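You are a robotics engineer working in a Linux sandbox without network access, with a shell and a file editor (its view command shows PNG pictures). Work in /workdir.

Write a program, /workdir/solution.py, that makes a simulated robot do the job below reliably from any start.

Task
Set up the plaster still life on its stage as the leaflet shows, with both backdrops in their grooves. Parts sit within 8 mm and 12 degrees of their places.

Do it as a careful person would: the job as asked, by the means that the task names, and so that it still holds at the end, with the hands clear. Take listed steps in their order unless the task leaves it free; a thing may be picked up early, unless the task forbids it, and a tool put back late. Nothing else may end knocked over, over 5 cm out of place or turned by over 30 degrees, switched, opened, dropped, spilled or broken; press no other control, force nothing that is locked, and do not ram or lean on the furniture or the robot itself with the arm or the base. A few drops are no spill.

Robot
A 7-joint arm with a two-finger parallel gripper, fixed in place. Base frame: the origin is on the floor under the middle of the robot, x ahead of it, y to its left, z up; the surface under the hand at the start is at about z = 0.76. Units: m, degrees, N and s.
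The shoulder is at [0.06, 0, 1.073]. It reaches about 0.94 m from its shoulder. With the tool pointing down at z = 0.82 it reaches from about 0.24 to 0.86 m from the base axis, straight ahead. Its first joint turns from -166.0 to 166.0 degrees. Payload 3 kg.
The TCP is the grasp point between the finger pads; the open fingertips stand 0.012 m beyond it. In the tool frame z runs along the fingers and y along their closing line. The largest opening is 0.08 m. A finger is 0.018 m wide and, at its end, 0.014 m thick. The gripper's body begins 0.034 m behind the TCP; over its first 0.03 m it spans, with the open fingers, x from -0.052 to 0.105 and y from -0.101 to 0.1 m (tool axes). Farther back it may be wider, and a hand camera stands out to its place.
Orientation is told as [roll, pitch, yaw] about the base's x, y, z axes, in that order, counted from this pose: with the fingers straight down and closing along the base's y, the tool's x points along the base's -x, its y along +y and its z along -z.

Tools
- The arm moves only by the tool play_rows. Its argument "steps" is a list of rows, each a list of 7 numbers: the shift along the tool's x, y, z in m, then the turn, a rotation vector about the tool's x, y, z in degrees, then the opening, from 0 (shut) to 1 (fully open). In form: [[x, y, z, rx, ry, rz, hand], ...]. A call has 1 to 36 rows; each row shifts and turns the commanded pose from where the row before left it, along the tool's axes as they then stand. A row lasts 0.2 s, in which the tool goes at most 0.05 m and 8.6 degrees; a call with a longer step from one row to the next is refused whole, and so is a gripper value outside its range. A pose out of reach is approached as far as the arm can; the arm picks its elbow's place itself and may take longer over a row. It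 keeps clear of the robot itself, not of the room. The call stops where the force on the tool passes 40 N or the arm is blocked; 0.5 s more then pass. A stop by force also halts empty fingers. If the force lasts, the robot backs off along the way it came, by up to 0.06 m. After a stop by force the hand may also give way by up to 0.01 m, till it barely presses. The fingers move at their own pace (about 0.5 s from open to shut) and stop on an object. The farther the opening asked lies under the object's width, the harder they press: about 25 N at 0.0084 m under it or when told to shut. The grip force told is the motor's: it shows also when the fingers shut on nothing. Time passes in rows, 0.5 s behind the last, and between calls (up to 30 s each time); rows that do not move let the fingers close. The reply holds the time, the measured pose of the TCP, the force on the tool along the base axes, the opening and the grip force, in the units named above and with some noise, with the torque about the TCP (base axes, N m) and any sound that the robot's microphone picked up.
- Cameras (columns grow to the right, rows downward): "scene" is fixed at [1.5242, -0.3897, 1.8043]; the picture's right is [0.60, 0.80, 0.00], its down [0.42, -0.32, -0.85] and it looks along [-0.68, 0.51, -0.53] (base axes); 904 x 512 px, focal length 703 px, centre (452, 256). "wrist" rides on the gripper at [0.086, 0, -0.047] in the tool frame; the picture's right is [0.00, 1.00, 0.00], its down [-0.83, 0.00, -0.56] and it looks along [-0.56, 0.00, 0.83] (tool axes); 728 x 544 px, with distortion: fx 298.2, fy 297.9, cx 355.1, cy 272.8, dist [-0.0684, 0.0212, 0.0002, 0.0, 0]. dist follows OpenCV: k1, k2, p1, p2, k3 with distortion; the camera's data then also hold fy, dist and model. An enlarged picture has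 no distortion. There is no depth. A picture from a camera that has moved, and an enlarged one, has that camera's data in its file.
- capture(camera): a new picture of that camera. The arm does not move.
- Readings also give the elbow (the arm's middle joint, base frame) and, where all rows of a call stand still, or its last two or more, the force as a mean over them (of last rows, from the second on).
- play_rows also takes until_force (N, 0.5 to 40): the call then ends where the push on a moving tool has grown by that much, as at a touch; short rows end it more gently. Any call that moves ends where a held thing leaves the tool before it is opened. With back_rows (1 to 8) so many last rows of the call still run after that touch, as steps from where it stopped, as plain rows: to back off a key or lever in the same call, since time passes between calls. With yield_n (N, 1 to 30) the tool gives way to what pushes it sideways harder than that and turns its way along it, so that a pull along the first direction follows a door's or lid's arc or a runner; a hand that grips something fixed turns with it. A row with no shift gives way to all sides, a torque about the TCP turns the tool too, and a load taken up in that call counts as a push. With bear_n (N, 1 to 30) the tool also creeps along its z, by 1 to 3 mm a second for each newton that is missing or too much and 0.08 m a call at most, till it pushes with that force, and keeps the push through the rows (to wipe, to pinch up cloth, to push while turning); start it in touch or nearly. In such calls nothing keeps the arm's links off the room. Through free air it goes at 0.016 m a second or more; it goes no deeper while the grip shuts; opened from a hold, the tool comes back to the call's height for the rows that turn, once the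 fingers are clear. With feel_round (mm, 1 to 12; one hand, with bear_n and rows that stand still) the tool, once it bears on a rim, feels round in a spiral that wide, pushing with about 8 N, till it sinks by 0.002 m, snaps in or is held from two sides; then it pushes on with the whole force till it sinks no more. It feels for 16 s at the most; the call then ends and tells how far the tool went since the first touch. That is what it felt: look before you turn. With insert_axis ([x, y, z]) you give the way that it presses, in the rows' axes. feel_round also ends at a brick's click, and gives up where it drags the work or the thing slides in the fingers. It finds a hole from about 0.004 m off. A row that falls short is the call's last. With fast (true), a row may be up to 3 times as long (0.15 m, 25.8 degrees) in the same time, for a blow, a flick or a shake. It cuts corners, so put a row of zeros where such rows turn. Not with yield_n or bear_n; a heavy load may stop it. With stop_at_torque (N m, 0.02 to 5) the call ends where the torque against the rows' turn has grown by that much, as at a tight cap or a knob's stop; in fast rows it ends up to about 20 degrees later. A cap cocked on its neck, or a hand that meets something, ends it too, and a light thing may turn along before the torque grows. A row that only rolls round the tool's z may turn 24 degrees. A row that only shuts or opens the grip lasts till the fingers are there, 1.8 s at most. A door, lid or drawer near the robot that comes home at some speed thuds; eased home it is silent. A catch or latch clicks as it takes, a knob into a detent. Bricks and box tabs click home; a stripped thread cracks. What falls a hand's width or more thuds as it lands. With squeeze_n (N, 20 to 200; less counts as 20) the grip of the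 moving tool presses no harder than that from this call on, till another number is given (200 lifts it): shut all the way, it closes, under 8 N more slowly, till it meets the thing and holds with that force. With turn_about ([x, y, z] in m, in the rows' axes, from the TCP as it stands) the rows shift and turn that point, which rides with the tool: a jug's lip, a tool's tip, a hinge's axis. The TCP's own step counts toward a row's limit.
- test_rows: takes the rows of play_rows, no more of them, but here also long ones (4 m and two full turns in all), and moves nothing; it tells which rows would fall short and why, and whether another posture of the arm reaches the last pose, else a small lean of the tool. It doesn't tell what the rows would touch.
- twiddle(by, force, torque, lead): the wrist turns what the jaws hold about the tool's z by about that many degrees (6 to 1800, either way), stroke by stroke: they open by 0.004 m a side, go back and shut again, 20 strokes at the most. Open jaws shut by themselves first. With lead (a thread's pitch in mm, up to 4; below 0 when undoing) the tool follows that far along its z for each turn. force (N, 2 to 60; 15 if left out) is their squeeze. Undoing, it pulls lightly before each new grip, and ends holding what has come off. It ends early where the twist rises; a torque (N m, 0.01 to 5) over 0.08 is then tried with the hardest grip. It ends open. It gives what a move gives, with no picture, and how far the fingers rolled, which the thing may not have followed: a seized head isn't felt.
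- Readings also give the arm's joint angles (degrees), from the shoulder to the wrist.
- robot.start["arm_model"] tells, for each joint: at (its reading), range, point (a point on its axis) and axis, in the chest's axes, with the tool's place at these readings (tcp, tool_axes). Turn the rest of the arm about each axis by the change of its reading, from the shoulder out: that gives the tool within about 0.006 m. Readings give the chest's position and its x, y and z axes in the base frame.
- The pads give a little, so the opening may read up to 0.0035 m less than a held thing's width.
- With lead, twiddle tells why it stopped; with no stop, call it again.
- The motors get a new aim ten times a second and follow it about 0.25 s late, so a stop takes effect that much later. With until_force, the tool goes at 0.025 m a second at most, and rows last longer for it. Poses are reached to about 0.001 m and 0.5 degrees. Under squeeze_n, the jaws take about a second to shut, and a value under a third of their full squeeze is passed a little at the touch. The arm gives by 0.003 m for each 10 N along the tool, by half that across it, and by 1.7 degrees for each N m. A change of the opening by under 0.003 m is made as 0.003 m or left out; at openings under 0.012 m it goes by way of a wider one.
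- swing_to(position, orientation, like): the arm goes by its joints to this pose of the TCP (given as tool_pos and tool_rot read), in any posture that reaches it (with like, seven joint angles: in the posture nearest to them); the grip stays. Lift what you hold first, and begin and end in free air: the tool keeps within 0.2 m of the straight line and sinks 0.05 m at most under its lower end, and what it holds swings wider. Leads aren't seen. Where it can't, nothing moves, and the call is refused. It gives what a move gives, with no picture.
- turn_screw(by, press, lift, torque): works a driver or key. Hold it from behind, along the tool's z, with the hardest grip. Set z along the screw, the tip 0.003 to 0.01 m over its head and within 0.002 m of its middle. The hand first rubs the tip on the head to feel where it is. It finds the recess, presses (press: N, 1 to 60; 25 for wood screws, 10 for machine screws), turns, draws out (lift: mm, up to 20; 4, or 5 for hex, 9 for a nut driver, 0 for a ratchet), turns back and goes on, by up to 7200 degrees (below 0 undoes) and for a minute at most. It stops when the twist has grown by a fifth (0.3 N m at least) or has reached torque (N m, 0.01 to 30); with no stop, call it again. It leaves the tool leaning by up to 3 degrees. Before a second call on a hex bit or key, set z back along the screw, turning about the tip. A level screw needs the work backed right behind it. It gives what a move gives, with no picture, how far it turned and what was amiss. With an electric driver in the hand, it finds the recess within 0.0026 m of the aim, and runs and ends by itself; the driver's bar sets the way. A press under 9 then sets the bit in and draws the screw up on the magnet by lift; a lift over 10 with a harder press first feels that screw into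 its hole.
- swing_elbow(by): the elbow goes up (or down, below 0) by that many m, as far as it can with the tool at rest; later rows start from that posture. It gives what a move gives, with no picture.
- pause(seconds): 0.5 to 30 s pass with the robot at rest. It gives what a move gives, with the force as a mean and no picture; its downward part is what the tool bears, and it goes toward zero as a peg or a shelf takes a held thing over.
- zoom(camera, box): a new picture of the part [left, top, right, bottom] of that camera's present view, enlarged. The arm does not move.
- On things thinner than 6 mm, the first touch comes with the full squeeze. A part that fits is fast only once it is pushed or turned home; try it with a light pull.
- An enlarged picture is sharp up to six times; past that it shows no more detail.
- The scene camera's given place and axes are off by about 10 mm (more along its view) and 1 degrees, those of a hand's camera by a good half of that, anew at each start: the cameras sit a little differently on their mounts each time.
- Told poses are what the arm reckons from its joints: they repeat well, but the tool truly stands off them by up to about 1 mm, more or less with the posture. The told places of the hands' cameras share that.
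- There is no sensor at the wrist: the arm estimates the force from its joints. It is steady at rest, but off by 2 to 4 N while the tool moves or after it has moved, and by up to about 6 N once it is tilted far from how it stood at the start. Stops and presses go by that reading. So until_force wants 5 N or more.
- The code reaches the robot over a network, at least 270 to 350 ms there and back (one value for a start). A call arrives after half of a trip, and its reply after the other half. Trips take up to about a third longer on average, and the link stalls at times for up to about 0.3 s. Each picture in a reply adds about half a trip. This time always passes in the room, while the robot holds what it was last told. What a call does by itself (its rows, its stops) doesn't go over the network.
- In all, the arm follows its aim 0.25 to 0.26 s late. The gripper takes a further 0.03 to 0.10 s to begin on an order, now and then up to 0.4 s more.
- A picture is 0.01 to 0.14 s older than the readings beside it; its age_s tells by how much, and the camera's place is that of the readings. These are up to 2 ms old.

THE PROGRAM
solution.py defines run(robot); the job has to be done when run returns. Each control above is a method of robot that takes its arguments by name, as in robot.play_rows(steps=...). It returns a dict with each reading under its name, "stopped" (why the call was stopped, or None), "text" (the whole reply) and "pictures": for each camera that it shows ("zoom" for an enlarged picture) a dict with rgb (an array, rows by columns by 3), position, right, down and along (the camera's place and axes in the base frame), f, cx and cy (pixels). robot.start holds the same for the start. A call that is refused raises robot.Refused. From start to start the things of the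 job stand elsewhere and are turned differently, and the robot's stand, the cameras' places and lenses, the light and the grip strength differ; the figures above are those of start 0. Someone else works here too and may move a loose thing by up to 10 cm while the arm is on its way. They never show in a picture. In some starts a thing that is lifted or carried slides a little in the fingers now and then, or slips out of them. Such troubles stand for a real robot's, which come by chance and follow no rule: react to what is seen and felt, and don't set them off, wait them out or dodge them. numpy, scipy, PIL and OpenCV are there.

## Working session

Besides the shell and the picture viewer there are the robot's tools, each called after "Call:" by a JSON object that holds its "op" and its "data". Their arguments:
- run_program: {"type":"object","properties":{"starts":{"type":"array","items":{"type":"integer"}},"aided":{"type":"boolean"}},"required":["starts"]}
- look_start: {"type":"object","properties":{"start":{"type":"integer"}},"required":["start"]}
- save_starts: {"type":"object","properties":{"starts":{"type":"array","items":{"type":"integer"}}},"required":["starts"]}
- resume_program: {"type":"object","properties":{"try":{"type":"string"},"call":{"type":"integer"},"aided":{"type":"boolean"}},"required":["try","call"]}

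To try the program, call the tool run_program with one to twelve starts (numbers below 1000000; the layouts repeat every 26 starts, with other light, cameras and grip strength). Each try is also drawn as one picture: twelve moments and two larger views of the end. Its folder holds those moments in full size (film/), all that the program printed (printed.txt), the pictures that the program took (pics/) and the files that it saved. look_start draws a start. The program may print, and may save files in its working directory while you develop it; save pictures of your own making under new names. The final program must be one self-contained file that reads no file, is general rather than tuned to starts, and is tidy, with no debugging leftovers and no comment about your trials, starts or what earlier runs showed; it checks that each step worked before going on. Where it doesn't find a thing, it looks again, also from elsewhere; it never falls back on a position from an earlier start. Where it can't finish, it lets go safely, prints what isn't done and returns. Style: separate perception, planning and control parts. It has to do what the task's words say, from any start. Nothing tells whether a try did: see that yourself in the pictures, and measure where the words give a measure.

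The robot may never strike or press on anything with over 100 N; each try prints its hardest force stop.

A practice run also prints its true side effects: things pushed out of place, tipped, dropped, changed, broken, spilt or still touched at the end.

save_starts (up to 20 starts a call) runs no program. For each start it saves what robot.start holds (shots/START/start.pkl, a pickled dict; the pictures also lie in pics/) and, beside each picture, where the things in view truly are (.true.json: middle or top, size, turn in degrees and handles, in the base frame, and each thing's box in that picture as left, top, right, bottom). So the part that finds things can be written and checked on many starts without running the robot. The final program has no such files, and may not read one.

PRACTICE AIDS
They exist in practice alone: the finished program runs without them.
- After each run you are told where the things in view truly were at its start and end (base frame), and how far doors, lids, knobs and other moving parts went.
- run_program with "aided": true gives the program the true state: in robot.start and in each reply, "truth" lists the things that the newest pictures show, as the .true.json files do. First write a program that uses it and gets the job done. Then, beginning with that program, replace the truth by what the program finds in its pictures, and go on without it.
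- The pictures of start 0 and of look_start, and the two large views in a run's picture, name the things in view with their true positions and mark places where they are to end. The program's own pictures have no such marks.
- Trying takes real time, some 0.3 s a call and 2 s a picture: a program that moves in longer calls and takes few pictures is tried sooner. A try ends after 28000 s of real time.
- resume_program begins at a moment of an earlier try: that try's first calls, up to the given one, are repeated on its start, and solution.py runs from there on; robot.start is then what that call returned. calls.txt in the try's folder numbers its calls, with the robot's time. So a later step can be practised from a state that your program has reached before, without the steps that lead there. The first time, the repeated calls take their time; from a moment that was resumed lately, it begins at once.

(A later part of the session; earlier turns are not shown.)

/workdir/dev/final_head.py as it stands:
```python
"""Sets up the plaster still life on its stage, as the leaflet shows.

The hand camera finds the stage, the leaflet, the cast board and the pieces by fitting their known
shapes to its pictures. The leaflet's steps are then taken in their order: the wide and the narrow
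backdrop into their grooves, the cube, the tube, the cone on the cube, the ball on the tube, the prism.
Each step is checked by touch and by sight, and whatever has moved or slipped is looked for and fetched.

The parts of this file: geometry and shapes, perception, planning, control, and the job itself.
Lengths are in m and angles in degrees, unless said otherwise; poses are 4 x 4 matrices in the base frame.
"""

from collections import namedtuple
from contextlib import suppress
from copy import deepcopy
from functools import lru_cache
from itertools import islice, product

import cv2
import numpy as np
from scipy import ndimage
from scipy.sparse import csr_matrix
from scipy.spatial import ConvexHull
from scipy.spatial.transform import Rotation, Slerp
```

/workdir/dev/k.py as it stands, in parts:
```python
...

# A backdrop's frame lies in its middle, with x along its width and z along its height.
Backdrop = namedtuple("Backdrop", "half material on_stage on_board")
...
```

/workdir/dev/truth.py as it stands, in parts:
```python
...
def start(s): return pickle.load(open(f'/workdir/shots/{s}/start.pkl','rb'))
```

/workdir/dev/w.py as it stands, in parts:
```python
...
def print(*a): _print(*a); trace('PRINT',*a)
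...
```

```bash
cd /workdir/dev; for d in ../runs/03[0-7]_* ../runs/048_*; do if grep -q " Pry " $d/trace.txt 2>/dev/null; then echo "== $(basename $d) $(grep 'loose' $d/trace.txt | tail -1 | sed 's/.*) (//')"; grep -A2 " Pry " $d/trace.txt | grep -v "^--" | sed 's/^ *\([0-9]*\) *[0-9]*s/\1/; s/ backdrop//' | tr '\n' '|' | sed 's/|\([0-9]* plan\)/\n\1/g' | cut -c1-150; echo; fi; done | grep -v "^$"
```

```text
== 030_start1 [0.152,0.696,0.791],9.02)
72 plan wide False 15.8 [101.8,0.,-14.1] 62 Pry 34.3 0|78 hook 0 [-1.4,-0.3,2.1]|79 pried 0 [-0.7,-0.9,1.6]|
== 030_start14 [0.103,0.642,0.789],10.3)
57 plan wide True 11.2 [97.4,0.,43.6] 62 Pry 31.1 0|63 hook 0.0103 [2.4,-0.4,2.2]|64 pried 0.0038 [0.,1.7,-2.1]|
== 030_start19 [0.447,0.628,0.825],89.9)
108 plan narrow True 6.63 [54.4,0.,9.4] 62 Pry 27.9 0|113 hook 0.0036 [1.1,2.3,1.9]|114 pried 0.0036 [-0.8,1.3,-1.1]|
== 030_start52 [0.376,0.471,0.79],25.7)
99 plan narrow True 4.72 [-27.6,0.,59.1] 25 Pry 39.8 0|104 hook 0.0115 [3.4,2.5,4.]|105 pried 0.0036 [3.3,2.,-2.1]|
== 030_start53 [0.477,0.476,0.78],0.553)
74 plan wide True 11.1 [84.,0.,72.] 0 Pry 27.1 0|80 hook 0 [1.8,-1.3,0.5]|81 pried 0 [1.1,-1.2,0.8]
94 plan wide True 11 [84.,0.,72.] 0 Pry 27 0|100 hook 0 [1.3,-1.4,1.]|101 pried 0 [1.6,-1.3,0.8]
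114 plan wide True 11.4 [84.,0.,72.] 0 Pry 27.1 0|120 hook 0 [1.7,-1.4,0.3]|121 pried 0 [1.3,-1.8,-0.6]|
== 030_start56 [0.228,0.578,0.8],12.6)
56 plan wide True 6.11 [94.,0.,59.6] 30 Pry 49.4 0|61 hook 0.0114 [-1.6,-0.3,1.6]|63 pried 0.0038 [-1.2,0.1,-2.]|
== 030_start59 [0.382,0.712,0.813],30.1)
52 plan wide True 11.4 [97.4,0.,68.5] 60 Pry 29.1 0|58 hook 0 [-1.1,0.4,0.6]|60 pried 0 [-1.2,-0.4,0.6]
73 plan wide False 17.8 [101.8,0.,45.9] 62 Pry 32.5 0|80 hook 0 [-2.,0.,1.1]|81 pried 0 [-1.4,-0.1,0.6]
94 plan wide False 14.3 [97.4,0.,43.6] 62 Pry 28.7 0|101 hook 0 [-1.8,0.1,0.8]|103 pried 0 [-2.,0.,0.9]|
== 030_start60 [0.485,0.514,0.825],46.4)
50 plan wide True 4.05 [94.,0.,59.6] 30 Pry 21.3 0|55 hook 0.0124 [-2.9,-1.6,3.2]|56 pried 0.0038 [1.7,1.3,1.3]|
== 030_start64 [0.514,0.501,0.805],23.5)
52 plan wide False 11.3 [97.4,0.,13.6] 62 Pry 26.2 0|58 hook 0.0039 [0.6,0.2,1.4]|60 pried 0.0039 [0.7,3.7,-3.8]|
== 034_start1 [0.152,0.697,0.79],10.5)
74 plan wide False 16.7 [101.8,0.,-14.1] 62 Pry 41.1 0|80 hook 0 [-1.2,-0.4,3.1]|81 pried 0 [-1.9,-1.2,1.7]|
== 034_start59 [0.384,0.712,0.813],30)
52 plan wide True 16.1 [101.7,0.,71.] 60 Pry 32.3 0|59 hook 0 [-2.,0.6,0.8]|60 pried 0 [-2.1,-1.2,0.5]
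73 plan wide True 19.9 [104.3,0.,72.5] 60 Pry 31.6 0|80 hook 0 [-1.4,-0.3,0.1]|81 pried 0 [-3.,-1.7,0.2]
94 plan wide False 19.8 [104.4,0.,47.3] 62 Pry 36.1 0|101 hook 0 [-2.4,-0.6,1.]|102 pried 0 [-3.,0.9,-0.1]|
== 034_start64 [0.528,0.487,0.805],23.6)
52 plan wide True 20 [104.4,0.,47.3] 62 Pry 30.7 0|58 hook 0 [0.5,0.7,-0.7]|59 pried 0 [1.6,1.8,-1.7]
72 plan wide True 18.5 [104.4,0.,47.3] 62 Pry 35.1 0|78 hook 0 [2.2,0.2,-1.1]|79 pried 0 [3.2,0.1,-2.4]
92 plan wide False 10.8 [97.4,0.,13.6] 62 Pry 35.3 0|98 hook 0.008 [2.,1.,1.3]|99 pried 0.0039 [3.2,4.1,-3.8]|
== 034_start66 [0.221,0.617,0.81],29.9)
91 plan narrow False 6.77 [-59.,0.,59.6] 30 Pry 53.6 0|97 hook 0.0077 [0.1,1.6,6.4]|98 pried 0.0035 [1.3,2.6,0.2]|
== 034_start69 [0.382,0.633,0.78],1.77)
52 plan wide True 19.4 [-84.,0.,75.] 0 Pry 35.8 0|58 hook 0 [1.4,3.,2.3]|59 pried 0 [0.4,1.2,1.5]
72 plan wide True 16.2 [-84.,0.,75.] 0 Pry 41 0|77 hook 0 [0.3,2.3,-0.3]|78 pried 0 [-0.7,3.5,0.4]
91 plan wide True 12.8 [-84.,0.,75.] 0 Pry 45 0|96 hook 0 [2.2,3.9,0.1]|97 pried 0 [1.,3.2,1.6]|
== 034_start72 [0.385,0.625,0.78],2.24)
60 plan wide True 18.7 [104.3,0.,72.5] 60 Pry 27 0|67 hook 0 [-3.1,1.1,-2.7]|68 pried 0 [-3.,-1.,-2.8]
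81 plan wide True 17.1 [-56.,0.,75.] 0 Pry 40.4 0|86 hook 0 [-1.9,-1.3,-2.3]|87 pried 0 [-3.9,-1.6,-1.6]|
== 048_start145 [0.406,0.186,0.802],19.8)
52 plan wide True 7.27 [50.9,0.,59.1] 25 Pry 23.1 0|57 hook 0.0129 [3.4,0.5,2.3]|58 pried 0.0036 [0.8,0.5,-0.8]|
== 048_start146 [0.14,0.555,0.808],23.5)
89 plan narrow True 10 [17.6,0.,67.3] 25 Pry 44.1 0|95 hook 0.0105 [-5.2,-2.9,4.6]|96 pried 0.0035 [-1.4,-3.7,-1.6]|
== 048_start148 [0.221,0.714,0.781],1.91)
102 plan narrow True 9.11 [-11.3,0.,59.1] 25 Pry 31.9 0|107 hook 0 [1.5,2.2,0.2]|108 pried 0 [1.5,1.4,0.6]|
== 048_start149 [0.365,0.55,0.807],19.6)
85 plan narrow True 3.51 [32.7,0.,58.] 0 Pry 39.3 0|90 hook 0.0116 [-0.1,0.4,4.4]|91 pried 0.0038 [-1.5,1.1,-2.5]|
== 048_start152 [0.364,0.51,0.78],0.628)
52 plan wide True 16.8 [-28.,0.,72.] 0 Pry 27.7 0|58 hook 0 [0.4,-1.3,0.1]|59 pried 0 [0.4,-0.7,-0.4]
72 plan wide True 15.8 [-56.,0.,72.] 0 Pry 27.5 0|78 hook 0 [0.6,-2.1,1.6]|79 pried 0 [1.1,-1.6,0.1]
92 plan wide True 17.5 [0.,0.,75.] 0 Pry 28.2 0|98 hook 0 [0.5,-1.2,1.7]|99 pried 0 [1.9,-2.5,0.6]
112 plan wide True 17.1 [-84.,0.,75.] 0 Pry 28.1 0|118 hook 0 [0.4,-2.9,1.2]|119 pried 0 [1.2,-2.3,0.8]
132 plan wide True 16.7 [-84.,0.,72.] 0 Pry 28 0|138 hook 0 [0.9,-2.5,1.6]|139 pried 0 [0.7,-2.4,-0.2]|
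== 048_start153 [0.641,0.391,0.826],62)
130 plan wide True 20.3 [104.3,0.,72.5] 60 Pry 50.2 0|133 PRINT Setback: the arm was stopped: stopped in row 10: the force on the tool changed by as m
```

```bash
cd /workdir/dev; python - <<'E'
import cv2,glob,numpy as np
ims=[]
for s in (144,147,148,150,152,153):
    fs=sorted(glob.glob(f'/workdir/runs/048_start{s}/pics/*.png'),key=lambda f:int(f.split('/')[-1].split('_')[0]))
    i=cv2.imread(fs[-1 if s!=153 else -30]); i=cv2.resize(i,(520,390)); cv2.putText(i,str(s),(8,28),0,1,(0,0,255),2); ims.append(i)
cv2.imwrite('s.png',np.vstack([np.hstack(ims[:3]),np.hstack(ims[3:])]))
E
```

```text
(no output)
```

View /workdir/dev/s.png

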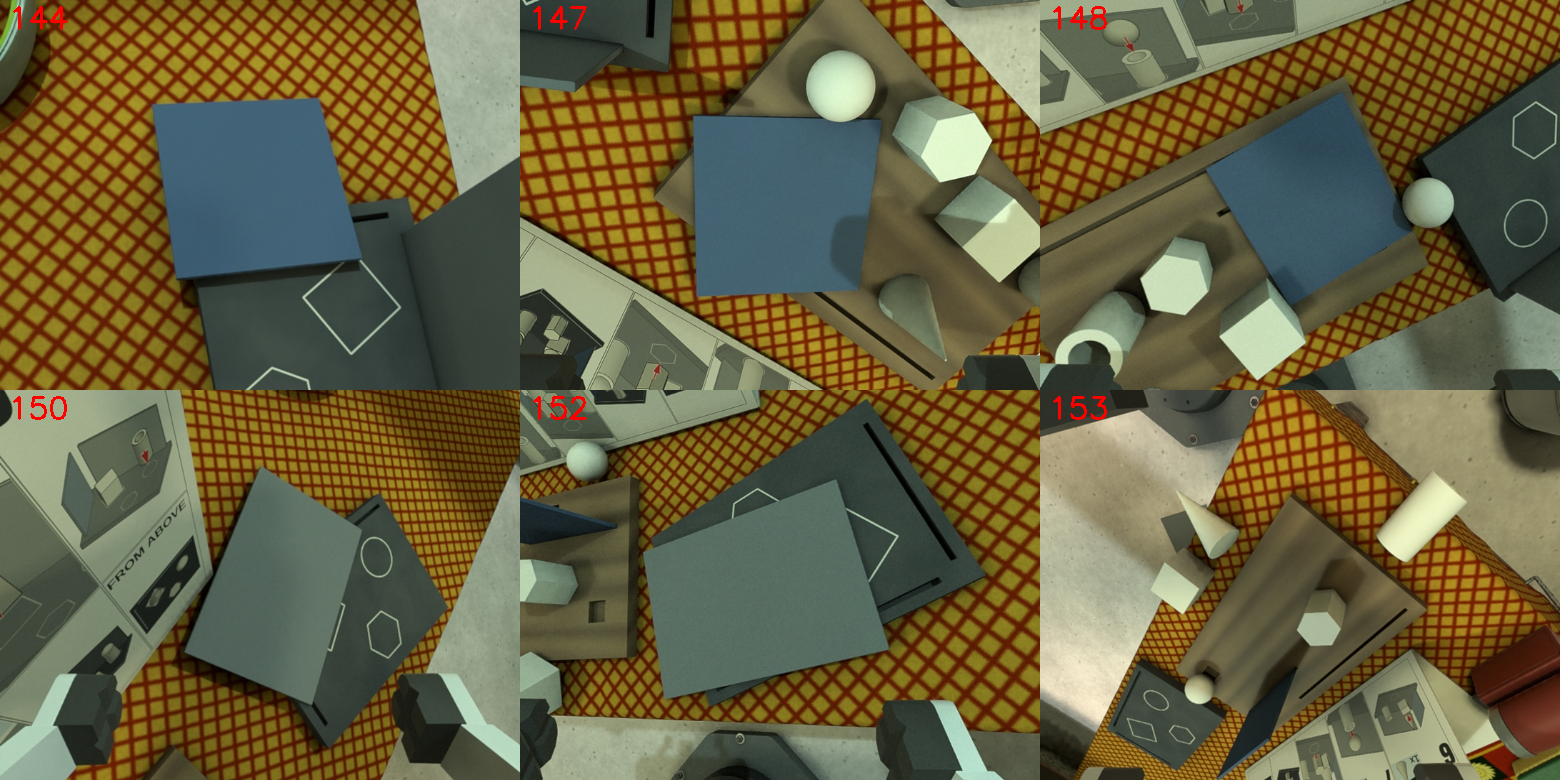

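```bash
cd /workdir/runs; for d in */; do d=${d%/}; if [ -f $d/printed.txt ] && ! grep -q drill $d/printed.txt && [ -f $d/calls.txt ]; then n=$(wc -l < $d/calls.txt); if [ $n -gt 150 ]; then echo "$d $n $(grep -c 'held thing left\|slipped' $d/printed.txt) $(grep -i 'backdrop' $d/printed.txt | head -2 | cut -c1-70 | tr '\n' '|')"; fi; fi; done > /tmp/all.txt; wc -l /tmp/all.txt; awk '{s+=$3; if($3>0)k++} END{print s,k}' /tmp/all.txt; grep backdrop /tmp/all.txt; cd ../dev; for f in $(grep -l "held thing left" ../runs/*/trace.txt); do python - "$f" <<'E'
import sys,re
tr=open(sys.argv[1]).read()
for m in re.finditer(r'STOP stopped in row \d+: the held',tr):
    pre=tr[:m.start()]
    g=re.findall(r's (?:grip|plan) (\w+)',pre)
    if g and 'DROP' not in ''.join(pre.split('\n')[-3:]): print(sys.argv[1].split('/')[2].replace('start',''),g[-1],end='; ')
E
done
```

```text
96 /tmp/all.txt
33 23
012_start14 239 2 Setback: the fingers did not close on the narrow backdrop as expected.|Setback: the fingers did not close on the narrow backdrop as expected.|
014_start14 483 0 Not done: wide backdrop, narrow backdrop, cube, tube, cone, ball, pris|
014_start3 1563 0 Not done: wide backdrop, cube, tube, cone, ball, prism.|
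017_start13 448 0 Setback: the narrow backdrop could not be made out.|Setback: the narrow backdrop did not go into its groove.|
018_start13 369 0 Setback the wide backdrop did not go into its groove|Setback: the wide backdrop did not go into its groove.|
020_start1 404 1 Setback: the narrow backdrop did not go into its groove.|
021_start10 548 0 Setback the narrow backdrop did not go into its groove|Setback: the narrow backdrop did not go into its groove.|
021_start9 445 0 Setback the narrow backdrop did not go into its groove|Setback: the narrow backdrop did not go into its groove.|
023_start1 412 0 Setback: the wide backdrop did not go into its groove.|Setback: the wide backdrop did not go into its groove.|
023_start14 525 1 Setback: there is no way to move the wide backdrop.|Setback: there is no way to move the wide backdrop.|
012_14 narrow; 012_14 narrow; 013_3 cube; 013_7 cube; 013_7 tube; 015_14 wide; 015_3 cube; 015_3 cone; 015_3 cone; 016_3 cube; 017_19 prism; 017_2 wide; 017_23 narrow; 017_23 cube; 017_23 cone; 020_1 tube; 020_22 prism; 021_3 wide; 023_14 wide; 023_31 tube; 023_31 prism; 023_32 cube; 023_33 tube; 027_63 narrow; 036_80 cone; 036_80 prism; 036_82 tube; 036_85 cube; 036_86 tube; 036_87 tube; 036_89 cube; 036_93 prism; 036_93 prism; 037_105 narrow; 037_109 prism; 037_123 cone; 046_130 cone; 046_130 cone; 046_130 prism; 046_130 prism; 046_141 cone; 048_142 wide; 
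```

```bash
cd /workdir/dev; python final.py; cp final_out.py ../solution.py; rm -rf ../src_048; cp -r ../src ../src_048; cat chk.py
```

```text
UNUSED local search_level score
UNUSED local search_level score
2749 lines
"""reads the tool's reply (stdin) or the last truth in the logs (args) and measures the end state"""
import re,sys,numpy as np
P={'wide backdrop':(8.1,74.9,.836,0,180),'narrow backdrop':(-108,.9,.836,90,180),'plaster cube':(-48.1,22.9,.802,30,90),'plaster tube':(62.1,28.9,.812,0,0),'plaster cone':(-48.1,22.9,.866,0,0),'plaster ball':(62.1,28.9,.864,0,0),'plaster prism':(12,-44.2,.804,0,60)}
def judge(tag,th):
    if 'still-life stage' not in th: print(tag,'no stage'); return
    c,y=th['still-life stage']; a=np.radians(y); R=np.array([[np.cos(a),-np.sin(a)],[np.sin(a),np.cos(a)]]); out=[]; ok=True
    for n,(px,py,z,yaw,per) in P.items():
        if n not in th: out.append(n+' UNSEEN'); ok=False; continue
        p,t=th[n]; d=np.linalg.norm(np.append(R.T@(p[:2]-c[:2])*1000-[px,py],(p[2]-z)*1000)); e=abs((t-y-yaw+per/2)%per-per/2) if per else 0
        bad=d>8 or e>12 or abs(p[2]-z)>.0025; ok&=not bad; out.append('%s %.1f%s%s'%(n.replace('plaster ','')[:5],d,'/%.0f'%e if per else '',' BAD' if bad else ''))
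    print(tag,'OK ' if ok else 'FAIL',' | '.join(out))
if len(sys.argv)>1:
    import glob,pickle,os
    for pat in sys.argv[1:]:
      for d in sorted(glob.glob(f'/workdir/runs/{pat}*')):
        L,_=pickle.load(open(d+'/log.pkl','rb')); th={}
        for e in L:
            t=e['truth'] or []
            if isinstance(t,dict): t=[x for v in t.values() for x in (v if isinstance(v,list) else [])]
            for x in t:
                if isinstance(x,dict) and 'centre' in x: th[x['name']]=(np.array(x['centre']),x.get('yaw',x.get('turn',0)))
        judge(os.path.basename(d),th)
else:
    for line in sys.stdin:
        m=re.match(r'\s*(\d+)',line)
        th={n.strip():(np.array(eval(c)),float(y)) for n,c,y in re.findall(r'([a-z\- ]+) middle (\[[^\]]*\]), turned (-?[\d.]+)',line)}
        if th: judge(m.group(1) if m else '',th)
```

Call:
{"op": "run_program", "data": {"starts": [220,221,222,223,224,225,226,227,228,229,230,231]}}

```text
start 220: the program ran to its end; ended at 663 s after 260 calls; force stops 0; side effects: none; picture: runs/049_start220/film.png
truly, at the start (base frame, m): still-life stage middle [0.767, 0.114, 0.769], turned -43.0 degrees; wide backdrop middle [0.471, 0.503, 0.834], turned -46.0 degrees; narrow backdrop middle [0.529, 0.388, 0.834], turned -46.0 degrees; plaster cube middle [0.398, 0.416, 0.8], turned 79.0 degrees; plaster tube middle [0.348, 0.529, 0.81], turned -11.0 degrees; plaster cone middle [0.29, 0.4, 0.805], turned -40.0 degrees; plaster ball middle [0.476, 0.283, 0.798], turned 8.0 degrees; plaster prism middle [0.447, 0.359, 0.802], turned -46.0 degrees; cast board middle [0.447, 0.417, 0.768], turned -46.0 degrees
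truly, at the end (base frame, m): still-life stage middle [0.765, 0.115, 0.769], turned -43.0 degrees; wide backdrop middle [0.824, 0.166, 0.836], turned -43.0 degrees; narrow backdrop middle [0.689, 0.186, 0.836], turned -133.0 degrees; plaster cube middle [0.745, 0.163, 0.802], turned 76.0 degrees; plaster tube middle [0.829, 0.095, 0.812], turned -113.0 degrees; plaster cone middle [0.745, 0.165, 0.866], turned 42.0 degrees; plaster ball middle [0.829, 0.095, 0.864], turned 85.0 degrees; plaster prism middle [0.742, 0.073, 0.804], turned 16.0 degrees
truly, parts that move: plain ear cup turns from 0 (shut) to 95 (open) degrees: 0 at the start, 0 to 0 on the way, 0 at the end; eraser case lid turns from 0 (shut) to 120 (open) degrees: -0 at the start, -0 to -0 on the way, -0 at the end; sharpener crank turns from 0 (shut) to 360 (open) degrees: 0 at the start, 0 to 0 on the way, 0 at the end; keyed ear cup turns from 0 (shut) to 95 (open) degrees: 0 at the start, 0 to 0 on the way, 0 at the end; headphones power key slides from 0 (shut) to 1 (open) mm: -0 at the start, -0 to -0 on the way, -0 at the end
The still life is set up.

start 221: the program ran to its end; ended at 620 s after 254 calls; force stops 0; side effects: none; picture: runs/049_start221/film.png
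truly, at the start (base frame, m): still-life stage middle [0.554, 0.593, 0.769], turned -7.0 degrees; wide backdrop middle [0.175, 0.677, 0.834], turned 1.0 degrees; narrow backdrop middle [0.299, 0.64, 0.834], turned 1.0 degrees; plaster cube middle [0.307, 0.57, 0.8], turned 169.0 degrees; plaster tube middle [0.117, 0.635, 0.81], turned -169.0 degrees; plaster cone middle [0.099, 0.568, 0.816], turned -30.0 degrees; plaster ball middle [0.378, 0.538, 0.798], turned -176.0 degrees; plaster prism middle [0.338, 0.693, 0.802], turned 148.0 degrees
truly, at the end (base frame, m): still-life stage middle [0.553, 0.593, 0.769], turned -6.0 degrees; wide backdrop middle [0.569, 0.665, 0.836], turned -6.0 degrees; narrow backdrop middle [0.445, 0.604, 0.836], turned -96.0 degrees; plaster cube middle [0.508, 0.619, 0.802], turned -156.0 degrees; plaster tube middle [0.617, 0.614, 0.812], turned -160.0 degrees; plaster cone middle [0.508, 0.62, 0.866], turned -68.0 degrees; plaster ball middle [0.617, 0.614, 0.864], turned -153.0 degrees; plaster prism middle [0.56, 0.546, 0.804], turned 174.0 degrees; cast board middle [0.221, 0.601, 0.768], turned 0.0 degrees
truly, parts that move: sharpener crank turns from 0 (shut) to 360 (open) degrees: 0 at the start, 0 to 0 on the way, 0 at the end; eraser case lid turns from 0 (shut) to 120 (open) degrees: -0 at the start, -0 to -0 on the way, -0 at the end; plain ear cup turns from 0 (shut) to 95 (open) degrees: 0 at the start, 0 to 0 on the way, 0 at the end; keyed ear cup turns from 0 (shut) to 95 (open) degrees: 0 at the start, 0 to 0 on the way, 0 at the end
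The still life is set up.

start 222: the program ran to its end; ended at 774 s after 300 calls; force stops 0; side effects: none; picture: runs/049_start222/film.png
truly, at the start (base frame, m): still-life stage middle [0.511, 0.542, 0.769], turned -177.0 degrees; wide backdrop middle [0.098, 0.606, 0.834], turned 2.0 degrees; narrow backdrop middle [0.222, 0.572, 0.834], turned 2.0 degrees; plaster cube middle [0.215, 0.444, 0.8], turned -94.0 degrees; plaster tube middle [0.123, 0.452, 0.81], turned 109.0 degrees; plaster cone middle [0.19, 0.514, 0.816], turned -168.0 degrees; plaster ball middle [0.259, 0.521, 0.798], turned 27.0 degrees; plaster prism middle [0.281, 0.624, 0.802], turned -120.0 degrees; cast board middle [0.145, 0.531, 0.768], turned 2.0 degrees
truly, at the end (base frame, m): still-life stage middle [0.509, 0.538, 0.769], turned -179.0 degrees; wide backdrop middle [0.503, 0.46, 0.836], turned 1.0 degrees; narrow backdrop middle [0.614, 0.539, 0.836], turned 91.0 degrees; plaster cube middle [0.558, 0.517, 0.802], turned 31.0 degrees; plaster tube middle [0.447, 0.508, 0.812], turned 95.0 degrees; plaster cone middle [0.558, 0.517, 0.866], turned -152.0 degrees; plaster ball middle [0.447, 0.508, 0.864], turned -2.0 degrees; plaster prism middle [0.498, 0.583, 0.804], turned 61.0 degrees; still-life leaflet middle [0.268, 0.79, 0.893], turned 0.0 degrees; eraser case lid middle [0.52, 0.897, 0.787], turned to -0.0 degrees (shut 0.0, open 120.0); eraser case middle [0.52, 0.9, 0.773], turned 0.0 degrees; folding headphones middle [0.788, 0.818, 0.784], turned 0.0 degrees
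truly, parts that move: sharpener crank turns from 0 (shut) to 360 (open) degrees: 0 at the start, 0 to 0 on the way, 0 at the end; eraser case lid turns from 0 (shut) to 120 (open) degrees: -0 at the start, -0 to -0 on the way, -0 at the end; plain ear cup turns from 0 (shut) to 95 (open) degrees: 0 at the start, 0 to 0 on the way, 0 at the end; keyed ear cup turns from 0 (shut) to 95 (open) degrees: 0 at the start, 0 to 0 on the way, 0 at the end
Setback: the cone has slid in the fingers.
The still life is set up.

start 223: the program ran to its end; ended at 628 s after 229 calls; force stops 0; side effects: none; picture: runs/049_start223/film.png
truly, at the start (base frame, m): still-life stage middle [0.644, 0.083, 0.769], turned 149.0 degrees; wide backdrop middle [0.393, 0.452, 0.834], turned -42.0 degrees; narrow backdrop middle [0.459, 0.342, 0.834], turned -42.0 degrees; plaster cube middle [0.332, 0.248, 0.794], turned -180.0 degrees; plaster tube middle [0.509, 0.205, 0.781], turned 48.0 degrees; plaster cone middle [0.345, 0.412, 0.816], turned 60.0 degrees; plaster ball middle [0.299, 0.343, 0.798], turned 117.0 degrees; plaster prism middle [0.204, 0.406, 0.802], turned -59.0 degrees; cast board middle [0.375, 0.365, 0.768], turned -42.0 degrees; still-life leaflet middle [0.606, 0.44, 0.893], turned -45.0 degrees; shavings tray middle [0.425, 0.636, 0.783], turned -45.0 degrees
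truly, at the end (base frame, m): still-life stage middle [0.642, 0.085, 0.769], turned 149.0 degrees; wide backdrop middle [0.597, 0.025, 0.836], turned -31.0 degrees; narrow backdrop middle [0.485, 0.328, 0.778], turned -45.0 degrees; plaster cube middle [0.331, 0.248, 0.794], turned -180.0 degrees; plaster tube middle [0.509, 0.205, 0.781], turned 48.0 degrees; plaster cone middle [0.345, 0.412, 0.816], turned 60.0 degrees; plaster ball middle [0.299, 0.343, 0.798], turned 117.0 degrees; plaster prism middle [0.204, 0.406, 0.802], turned -59.0 degrees; still-life leaflet middle [0.606, 0.44, 0.893], turned -45.0 degrees; cast board middle [0.375, 0.365, 0.768], turned -42.0 degrees; shavings tray middle [0.425, 0.636, 0.783], turned -45.0 degrees; sharpener crank middle [0.362, 0.698, 0.811], turned to 0.0 degrees (shut 0.0, open 360.0)
truly, parts that move: eraser case lid turns from 0 (shut) to 120 (open) degrees: -0 at the start, -0 to -0 on the way, -0 at the end; sharpener crank turns from 0 (shut) to 360 (open) degrees: 0 at the start, 0 to 0 on the way, 0 at the end; plain ear cup turns from 0 (shut) to 95 (open) degrees: 0 at the start, 0 to 0 on the way, 0 at the end; keyed ear cup turns from 0 (shut) to 95 (open) degrees: 0 at the start, 0 to 0 on the way, 0 at the end
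Setback: the narrow backdrop did not go into its groove.
Setback: the narrow backdrop slipped out of the fingers.
Setback: there is no way to move the narrow backdrop.
Setback: there is no way to move the narrow backdrop.
Setback: there is no way to move the narrow backdrop.
Setback: there is no way to move the narrow backdrop.
Setback: there is no way to move the narrow backdrop.
Not done: narrow backdrop, cube, tube, cone, ball, prism.

start 224: the program ran to its end; ended at 1020 s after 397 calls; force stops 0; side effects: none; picture: runs/049_start224/film.png
truly, at the start (base frame, m): still-life stage middle [0.478, 0.54, 0.769], turned -177.0 degrees; wide backdrop middle [0.03, 0.642, 0.834], turned 0.0 degrees; narrow backdrop middle [0.153, 0.605, 0.834], turned 0.0 degrees; plaster cube middle [0.205, 0.557, 0.8], turned -172.0 degrees; plaster tube middle [0.068, 0.517, 0.81], turned 5.0 degrees; plaster cone middle [-0.047, 0.475, 0.816], turned 56.0 degrees; plaster ball middle [0.227, 0.476, 0.798], turned -14.0 degrees; plaster prism middle [0.135, 0.417, 0.781], turned -12.0 degrees
truly, at the end (base frame, m): still-life stage middle [0.477, 0.539, 0.769], turned -178.0 degrees; wide backdrop middle [0.471, 0.468, 0.836], turned -178.0 degrees; narrow backdrop middle [0.588, 0.543, 0.836], turned -88.0 degrees; plaster cube middle [0.527, 0.519, 0.802], turned -148.0 degrees; plaster tube middle [0.415, 0.508, 0.812], turned 82.0 degrees; plaster cone middle [0.526, 0.519, 0.866], turned 14.0 degrees; plaster ball middle [0.415, 0.508, 0.864], turned -42.0 degrees; plaster prism middle [0.463, 0.582, 0.804], turned -178.0 degrees; plain ear cup middle [0.701, 0.78, 0.801], turned to 0.0 degrees (shut 0.0, open 95.0); folding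 headphones middle [0.688, 0.818, 0.784], turned 0.0 degrees; headphones power key middle [0.689, 0.852, 0.831], slid to -0.0 (shut 0.0, open 0.001)
truly, parts that move: sharpener crank turns from 0 (shut) to 360 (open) degrees: 0 at the start, 0 to 0 on the way, 0 at the end; eraser case lid turns from 0 (shut) to 120 (open) degrees: -0 at the start, -0 to -0 on the way, -0 at the end; plain ear cup turns from 0 (shut) to 95 (open) degrees: 0 at the start, 0 to 0 on the way, 0 at the end; keyed ear cup turns from 0 (shut) to 95 (open) degrees: 0 at the start, 0 to 0 on the way, 0 at the end; headphones power key slides from 0 (shut) to 1 (open) mm: -0 at the start, -0 to -0 on the way, -0 at the end
Setback: the arm was stopped: stopped in row 18: the held thing left the tool; the commanded pose is now the measured one.
The still life is set up.

start 225: the program ran to its end; ended at 675 s after 273 calls; force stops 0; side effects: none; picture: runs/049_start225/film.png
truly, at the start (base frame, m): still-life stage middle [0.481, 0.588, 0.769], turned 31.0 degrees; wide backdrop middle [0.086, 0.664, 0.834], turned -3.0 degrees; narrow backdrop middle [0.207, 0.62, 0.834], turned -3.0 degrees; plaster cube middle [0.085, 0.535, 0.8], turned -3.0 degrees; plaster tube middle [-0.012, 0.536, 0.81], turned -116.0 degrees; plaster cone middle [0.077, 0.623, 0.816], turned -172.0 degrees; plaster ball middle [0.245, 0.532, 0.795], turned -3.0 degrees; plaster prism middle [0.171, 0.513, 0.802], turned 171.0 degrees; cast board middle [0.128, 0.585, 0.768], turned -3.0 degrees
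truly, at the end (base frame, m): still-life stage middle [0.481, 0.587, 0.769], turned 31.0 degrees; wide backdrop middle [0.447, 0.657, 0.836], turned 31.0 degrees; narrow backdrop middle [0.39, 0.532, 0.836], turned -59.0 degrees; plaster cube middle [0.429, 0.582, 0.802], turned -119.0 degrees; plaster tube middle [0.519, 0.642, 0.812], turned 164.0 degrees; plaster cone middle [0.428, 0.582, 0.866], turned 153.0 degrees; plaster ball middle [0.519, 0.642, 0.864], turned -74.0 degrees; plaster prism middle [0.516, 0.556, 0.804], turned -29.0 degrees; still-life leaflet middle [0.218, 0.84, 0.893], turned 0.0 degrees; eraser case lid middle [0.47, 0.947, 0.787], turned to -0.0 degrees (shut 0.0, open 120.0); folding headphones middle [0.738, 0.868, 0.784], turned 0.0 degrees; plain ear cup middle [0.751, 0.83, 0.801], turned to 0.0 degrees (shut 0.0, open 95.0)
truly, parts that move: sharpener crank turns from 0 (shut) to 360 (open) degrees: 0 at the start, 0 to 0 on the way, 0 at the end; eraser case lid turns from 0 (shut) to 120 (open) degrees: -0 at the start, -0 to -0 on the way, -0 at the end; plain ear cup turns from 0 (shut) to 95 (open) degrees: 0 at the start, 0 to 0 on the way, 0 at the end; keyed ear cup turns from 0 (shut) to 95 (open) degrees: 0 at the start, 0 to 0 on the way, 0 at the end
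Setback: the cube is not where it was.
The still life is set up.

start 226: the program ran to its end; ended at 665 s after 263 calls; force stops 0; side effects: none; picture: runs/049_start226/film.png
truly, at the start (base frame, m): still-life stage middle [0.48, 0.685, 0.769], turned -167.0 degrees; wide backdrop middle [0.082, 0.764, 0.834], turned 6.0 degrees; narrow backdrop middle [0.208, 0.739, 0.834], turned 6.0 degrees; plaster cube middle [0.141, 0.638, 0.8], turned 105.0 degrees; plaster tube middle [0.035, 0.687, 0.81], turned -1.0 degrees; plaster cone middle [0.021, 0.597, 0.816], turned -84.0 degrees; plaster ball middle [0.29, 0.681, 0.798], turned -173.0 degrees; plaster prism middle [0.101, 0.707, 0.802], turned 24.0 degrees; cast board middle [0.134, 0.693, 0.768], turned 6.0 degrees
truly, at the end (base frame, m): still-life stage middle [0.457, 0.649, 0.769], turned -167.0 degrees; wide backdrop middle [0.466, 0.572, 0.836], turned 13.0 degrees; narrow backdrop middle [0.566, 0.674, 0.836], turned 103.0 degrees; plaster cube middle [0.509, 0.64, 0.802], turned 43.0 degrees; plaster tube middle [0.403, 0.608, 0.812], turned 56.0 degrees; plaster cone middle [0.509, 0.64, 0.866], turned -144.0 degrees; plaster ball middle [0.403, 0.608, 0.864], turned -109.0 degrees; plaster prism middle [0.434, 0.69, 0.804], turned -107.0 degrees; cast board middle [0.134, 0.693, 0.768], turned 6.0 degrees; still-life leaflet middle [0.218, 0.94, 0.893], turned 0.0 degrees
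truly, parts that move: sharpener crank turns from 0 (shut) to 360 (open) degrees: 0 at the start, 0 to 0 on the way, 0 at the end; eraser case lid turns from 0 (shut) to 120 (open) degrees: -0 at the start, -0 to -0 on the way, -0 at the end; plain ear cup turns from 0 (shut) to 95 (open) degrees: 0 at the start, 0 to 0 on the way, 0 at the end; headphones power key slides from 0 (shut) to 1 (open) mm: -0 at the start, -0 to -0 on the way, -0 at the end; keyed ear cup turns from 0 (shut) to 95 (open) degrees: 0 at the start, 0 to 0 on the way, 0 at the end
The still life is set up.

start 227: the program ran to its end; ended at 833 s after 329 calls; force stops 0; side effects: none; picture: runs/049_start227/film.png
truly, at the start (base frame, m): still-life stage middle [0.653, 0.541, 0.769], turned 14.0 degrees; wide backdrop middle [0.219, 0.644, 0.834], turned 2.0 degrees; narrow backdrop middle [0.343, 0.609, 0.834], turned 2.0 degrees; plaster cube middle [0.227, 0.579, 0.8], turned -102.0 degrees; plaster tube middle [0.148, 0.578, 0.81], turned 2.0 degrees; plaster cone middle [0.207, 0.4, 0.771], turned 12.0 degrees; plaster ball middle [0.134, 0.402, 0.782], turned 8.0 degrees; plaster prism middle [0.302, 0.487, 0.802], turned 20.0 degrees; cast board middle [0.266, 0.569, 0.768], turned 2.0 degrees; still-life leaflet middle [0.318, 0.79, 0.893], turned 0.0 degrees; sharpener crank middle [-0.037, 0.8, 0.811], turned to 0.0 degrees (shut 0.0, open 360.0); shavings tray middle [0.051, 0.8, 0.783], turned 0.0 degrees
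truly, at the end (base frame, m): still-life stage middle [0.629, 0.52, 0.769], turned 16.0 degrees; wide backdrop middle [0.616, 0.597, 0.836], turned 16.0 degrees; narrow backdrop middle [0.525, 0.492, 0.836], turned -75.0 degrees; plaster cube middle [0.577, 0.529, 0.802], turned -135.0 degrees; plaster tube middle [0.682, 0.563, 0.812], turned -140.0 degrees; plaster cone middle [0.578, 0.528, 0.866], turned 138.0 degrees; plaster ball middle [0.682, 0.563, 0.864], turned -144.0 degrees; plaster prism middle [0.653, 0.48, 0.804], turned -164.0 degrees; plain ear cup middle [0.851, 0.78, 0.801], turned to 0.0 degrees (shut 0.0, open 95.0); folding headphones middle [0.838, 0.818, 0.784], turned 0.0 degrees
truly, parts that move: sharpener crank turns from 0 (shut) to 360 (open) degrees: 0 at the start, 0 to 0 on the way, 0 at the end; plain ear cup turns from 0 (shut) to 95 (open) degrees: 0 at the start, 0 to 0 on the way, 0 at the end; eraser case lid turns from 0 (shut) to 120 (open) degrees: -0 at the start, -0 to -0 on the way, -0 at the end; keyed ear cup turns from 0 (shut) to 95 (open) degrees: 0 at the start, 0 to 0 on the way, 0 at the end; headphones power key slides from 0 (shut) to 1 (open) mm: -0 at the start, -0 to -0 on the way, -0 at the end
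Setback: the cone is not where it was.
The still life is set up.

start 228: the program ran to its end; ended at 672 s after 275 calls; force stops 0; side effects: none; picture: runs/049_start228/film.png
truly, at the start (base frame, m): still-life stage middle [0.504, 0.545, 0.769], turned -16.0 degrees; wide backdrop middle [0.082, 0.64, 0.834], turned -8.0 degrees; narrow backdrop middle [0.199, 0.586, 0.834], turned -8.0 degrees; plaster cube middle [0.138, 0.436, 0.794], turned -57.0 degrees; plaster tube middle [0.056, 0.49, 0.81], turned 17.0 degrees; plaster cone middle [0.031, 0.598, 0.816], turned -13.0 degrees; plaster ball middle [0.243, 0.462, 0.798], turned 46.0 degrees; plaster prism middle [0.14, 0.547, 0.802], turned -10.0 degrees; cast board middle [0.116, 0.558, 0.768], turned -8.0 degrees; still-life leaflet middle [0.218, 0.79, 0.893], turned 0.0 degrees
truly, at the end (base frame, m): still-life stage middle [0.503, 0.544, 0.769], turned -15.0 degrees; wide backdrop middle [0.53, 0.614, 0.836], turned -15.0 degrees; narrow backdrop middle [0.397, 0.573, 0.836], turned -105.0 degrees; plaster cube middle [0.463, 0.578, 0.802], turned 105.0 degrees; plaster tube middle [0.57, 0.556, 0.812], turned -131.0 degrees; plaster cone middle [0.462, 0.578, 0.866], turned -62.0 degrees; plaster ball middle [0.57, 0.556, 0.864], turned -1.0 degrees; plaster prism middle [0.503, 0.498, 0.804], turned -75.0 degrees; plain ear cup middle [0.751, 0.78, 0.801], turned to 0.0 degrees (shut 0.0, open 95.0)
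truly, parts that move: sharpener crank turns from 0 (shut) to 360 (open) degrees: 0 at the start, 0 to 0 on the way, 0 at the end; eraser case lid turns from 0 (shut) to 120 (open) degrees: -0 at the start, -0 to -0 on the way, -0 at the end; plain ear cup turns from 0 (shut) to 95 (open) degrees: 0 at the start, 0 to 0 on the way, 0 at the end; keyed ear cup turns from 0 (shut) to 95 (open) degrees: 0 at the start, 0 to 0 on the way, 0 at the end
Setback: the arm was stopped: stopped in row 8: the held thing left the tool; the commanded pose is now the measured one.
The still life is set up.

start 229: the program ran to its end; ended at 634 s after 246 calls; force stops 0; side effects: none; picture: runs/049_start229/film.png
truly, at the start (base frame, m): still-life stage middle [0.556, 0.54, 0.769], turned -92.0 degrees; wide backdrop middle [0.144, 0.639, 0.834], turned -2.0 degrees; narrow backdrop middle [0.266, 0.597, 0.834], turned -2.0 degrees; plaster cube middle [-0.006, 0.479, 0.791], turned 104.0 degrees; plaster tube middle [0.213, 0.481, 0.81], turned -128.0 degrees; plaster cone middle [0.135, 0.583, 0.816], turned -107.0 degrees; plaster ball middle [0.304, 0.644, 0.798], turned -55.0 degrees; plaster prism middle [0.335, 0.435, 0.793], turned -90.0 degrees; cast board middle [0.187, 0.561, 0.768], turned -2.0 degrees; shavings tray middle [0.001, 0.8, 0.783], turned 0.0 degrees; still-life leaflet middle [0.268, 0.79, 0.893], turned 0.0 degrees
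truly, at the end (base frame, m): still-life stage middle [0.556, 0.539, 0.769], turned -93.0 degrees; wide backdrop middle [0.626, 0.527, 0.836], turned 87.0 degrees; narrow backdrop middle [0.562, 0.65, 0.836], turned 177.0 degrees; plaster cube middle [0.58, 0.586, 0.802], turned -63.0 degrees; plaster tube middle [0.581, 0.475, 0.812], turned 11.0 degrees; plaster cone middle [0.582, 0.585, 0.866], turned -163.0 degrees; plaster ball middle [0.581, 0.475, 0.864], turned 2.0 degrees; plaster prism middle [0.511, 0.529, 0.804], turned 27.0 degrees
truly, parts that move: sharpener crank turns from 0 (shut) to 360 (open) degrees: 0 at the start, 0 to 0 on the way, 0 at the end; plain ear cup turns from 0 (shut) to 95 (open) degrees: 0 at the start, 0 to 0 on the way, 0 at the end; eraser case lid turns from 0 (shut) to 120 (open) degrees: -0 at the start, -0 to -0 on the way, -0 at the end; keyed ear cup turns from 0 (shut) to 95 (open) degrees: 0 at the start, 0 to 0 on the way, 0 at the end; headphones power key slides from 0 (shut) to 1 (open) mm: -0 at the start, -0 to -0 on the way, -0 at the end
The still life is set up.

start 230: the program ran to its end; ended at 675 s after 268 calls; force stops 0; side effects: none; picture: runs/049_start230/film.png
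truly, at the start (base frame, m): still-life stage middle [0.402, 0.541, 0.769], turned -158.0 degrees; wide backdrop middle [0.025, 0.631, 0.834], turned 0.0 degrees; narrow backdrop middle [0.148, 0.593, 0.834], turned 0.0 degrees; plaster cube middle [0.114, 0.431, 0.792], turned -24.0 degrees; plaster tube middle [0.032, 0.54, 0.81], turned -79.0 degrees; plaster cone middle [-0.062, 0.427, 0.805], turned -50.0 degrees; plaster ball middle [0.174, 0.675, 0.782], turned 117.0 degrees; plaster prism middle [0.139, 0.539, 0.802], turned -125.0 degrees; cast board middle [0.07, 0.555, 0.768], turned 0.0 degrees; sharpener crank middle [-0.187, 0.8, 0.811], turned to 0.0 degrees (shut 0.0, open 360.0)
truly, at the end (base frame, m): still-life stage middle [0.402, 0.54, 0.769], turned -158.0 degrees; wide backdrop middle [0.422, 0.468, 0.836], turned 22.0 degrees; narrow backdrop middle [0.504, 0.58, 0.836], turned -68.0 degrees; plaster cube middle [0.455, 0.538, 0.802], turned 52.0 degrees; plaster tube middle [0.355, 0.491, 0.812], turned -134.0 degrees; plaster cone middle [0.455, 0.539, 0.866], turned -129.0 degrees; plaster ball middle [0.355, 0.491, 0.864], turned -56.0 degrees; plaster prism middle [0.374, 0.576, 0.804], turned -98.0 degrees; plain ear cup middle [0.701, 0.78, 0.801], turned to 0.0 degrees (shut 0.0, open 95.0); folding headphones middle [0.688, 0.818, 0.784], turned 0.0 degrees; still-life leaflet middle [0.168, 0.79, 0.893], turned 0.0 degrees; eraser case lid middle [0.42, 0.897, 0.787], turned to -0.0 degrees (shut 0.0, open 120.0); eraser case middle [0.42, 0.9, 0.773], turned 0.0 degrees; keyed ear cup middle [0.679, 0.872, 0.8], turned to 0.0 degrees (shut 0.0, open 95.0)
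truly, parts that move: sharpener crank turns from 0 (shut) to 360 (open) degrees: 0 at the start, 0 to 0 on the way, 0 at the end; eraser case lid turns from 0 (shut) to 120 (open) degrees: -0 at the start, -0 to -0 on the way, -0 at the end; plain ear cup turns from 0 (shut) to 95 (open) degrees: 0 at the start, 0 to 0 on the way, 0 at the end; keyed ear cup turns from 0 (shut) to 95 (open) degrees: 0 at the start, 0 to 0 on the way, 0 at the end
Setback: the tube is not where it was.
The still life is set up.

start 231: the program ran to its end; ended at 746 s after 306 calls; force stops 0; side effects: none; picture: runs/049_start231/film.png
truly, at the start (base frame, m): still-life stage middle [0.626, 0.086, 0.769], turned 137.0 degrees; wide backdrop middle [0.47, 0.44, 0.834], turned -45.0 degrees; narrow backdrop middle [0.53, 0.326, 0.834], turned -45.0 degrees; plaster cube middle [0.344, 0.252, 0.784], turned 133.0 degrees; plaster tube middle [0.301, 0.52, 0.78], turned 45.0 degrees; plaster cone middle [0.276, 0.293, 0.771], turned -41.0 degrees; plaster ball middle [0.511, 0.223, 0.798], turned 152.0 degrees; plaster prism middle [0.391, 0.424, 0.802], turned 31.0 degrees; cast board middle [0.447, 0.355, 0.768], turned -45.0 degrees; still-life leaflet middle [0.677, 0.44, 0.893], turned -45.0 degrees; shavings tray middle [0.496, 0.635, 0.783], turned -45.0 degrees; sharpener crank middle [0.433, 0.698, 0.811], turned to 0.0 degrees (shut 0.0, open 360.0)
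truly, at the end (base frame, m): still-life stage middle [0.623, 0.086, 0.769], turned 136.0 degrees; wide backdrop middle [0.568, 0.041, 0.836], turned -44.0 degrees; narrow backdrop middle [0.699, 0.012, 0.836], turned -134.0 degrees; plaster cube middle [0.643, 0.036, 0.802], turned 167.0 degrees; plaster tube middle [0.557, 0.108, 0.812], turned 161.0 degrees; plaster cone middle [0.644, 0.036, 0.866], turned 174.0 degrees; plaster ball middle [0.557, 0.108, 0.864], turned -141.0 degrees; plaster prism middle [0.646, 0.127, 0.804], turned 17.0 degrees; folding headphones middle [1.065, 0.092, 0.784], turned -45.0 degrees
truly, parts that move: sharpener crank turns from 0 (shut) to 360 (open) degrees: 0 at the start, 0 to 0 on the way, 0 at the end; eraser case lid turns from 0 (shut) to 120 (open) degrees: -0 at the start, -0 to -0 on the way, -0 at the end; plain ear cup turns from 0 (shut) to 95 (open) degrees: 0 at the start, 0 to 0 on the way, 0 at the end; keyed ear cup turns from 0 (shut) to 95 (open) degrees: 0 at the start, 0 to 0 on the way, 0 at the end
Setback: the prism is not where it was.
The still life is set up.
```

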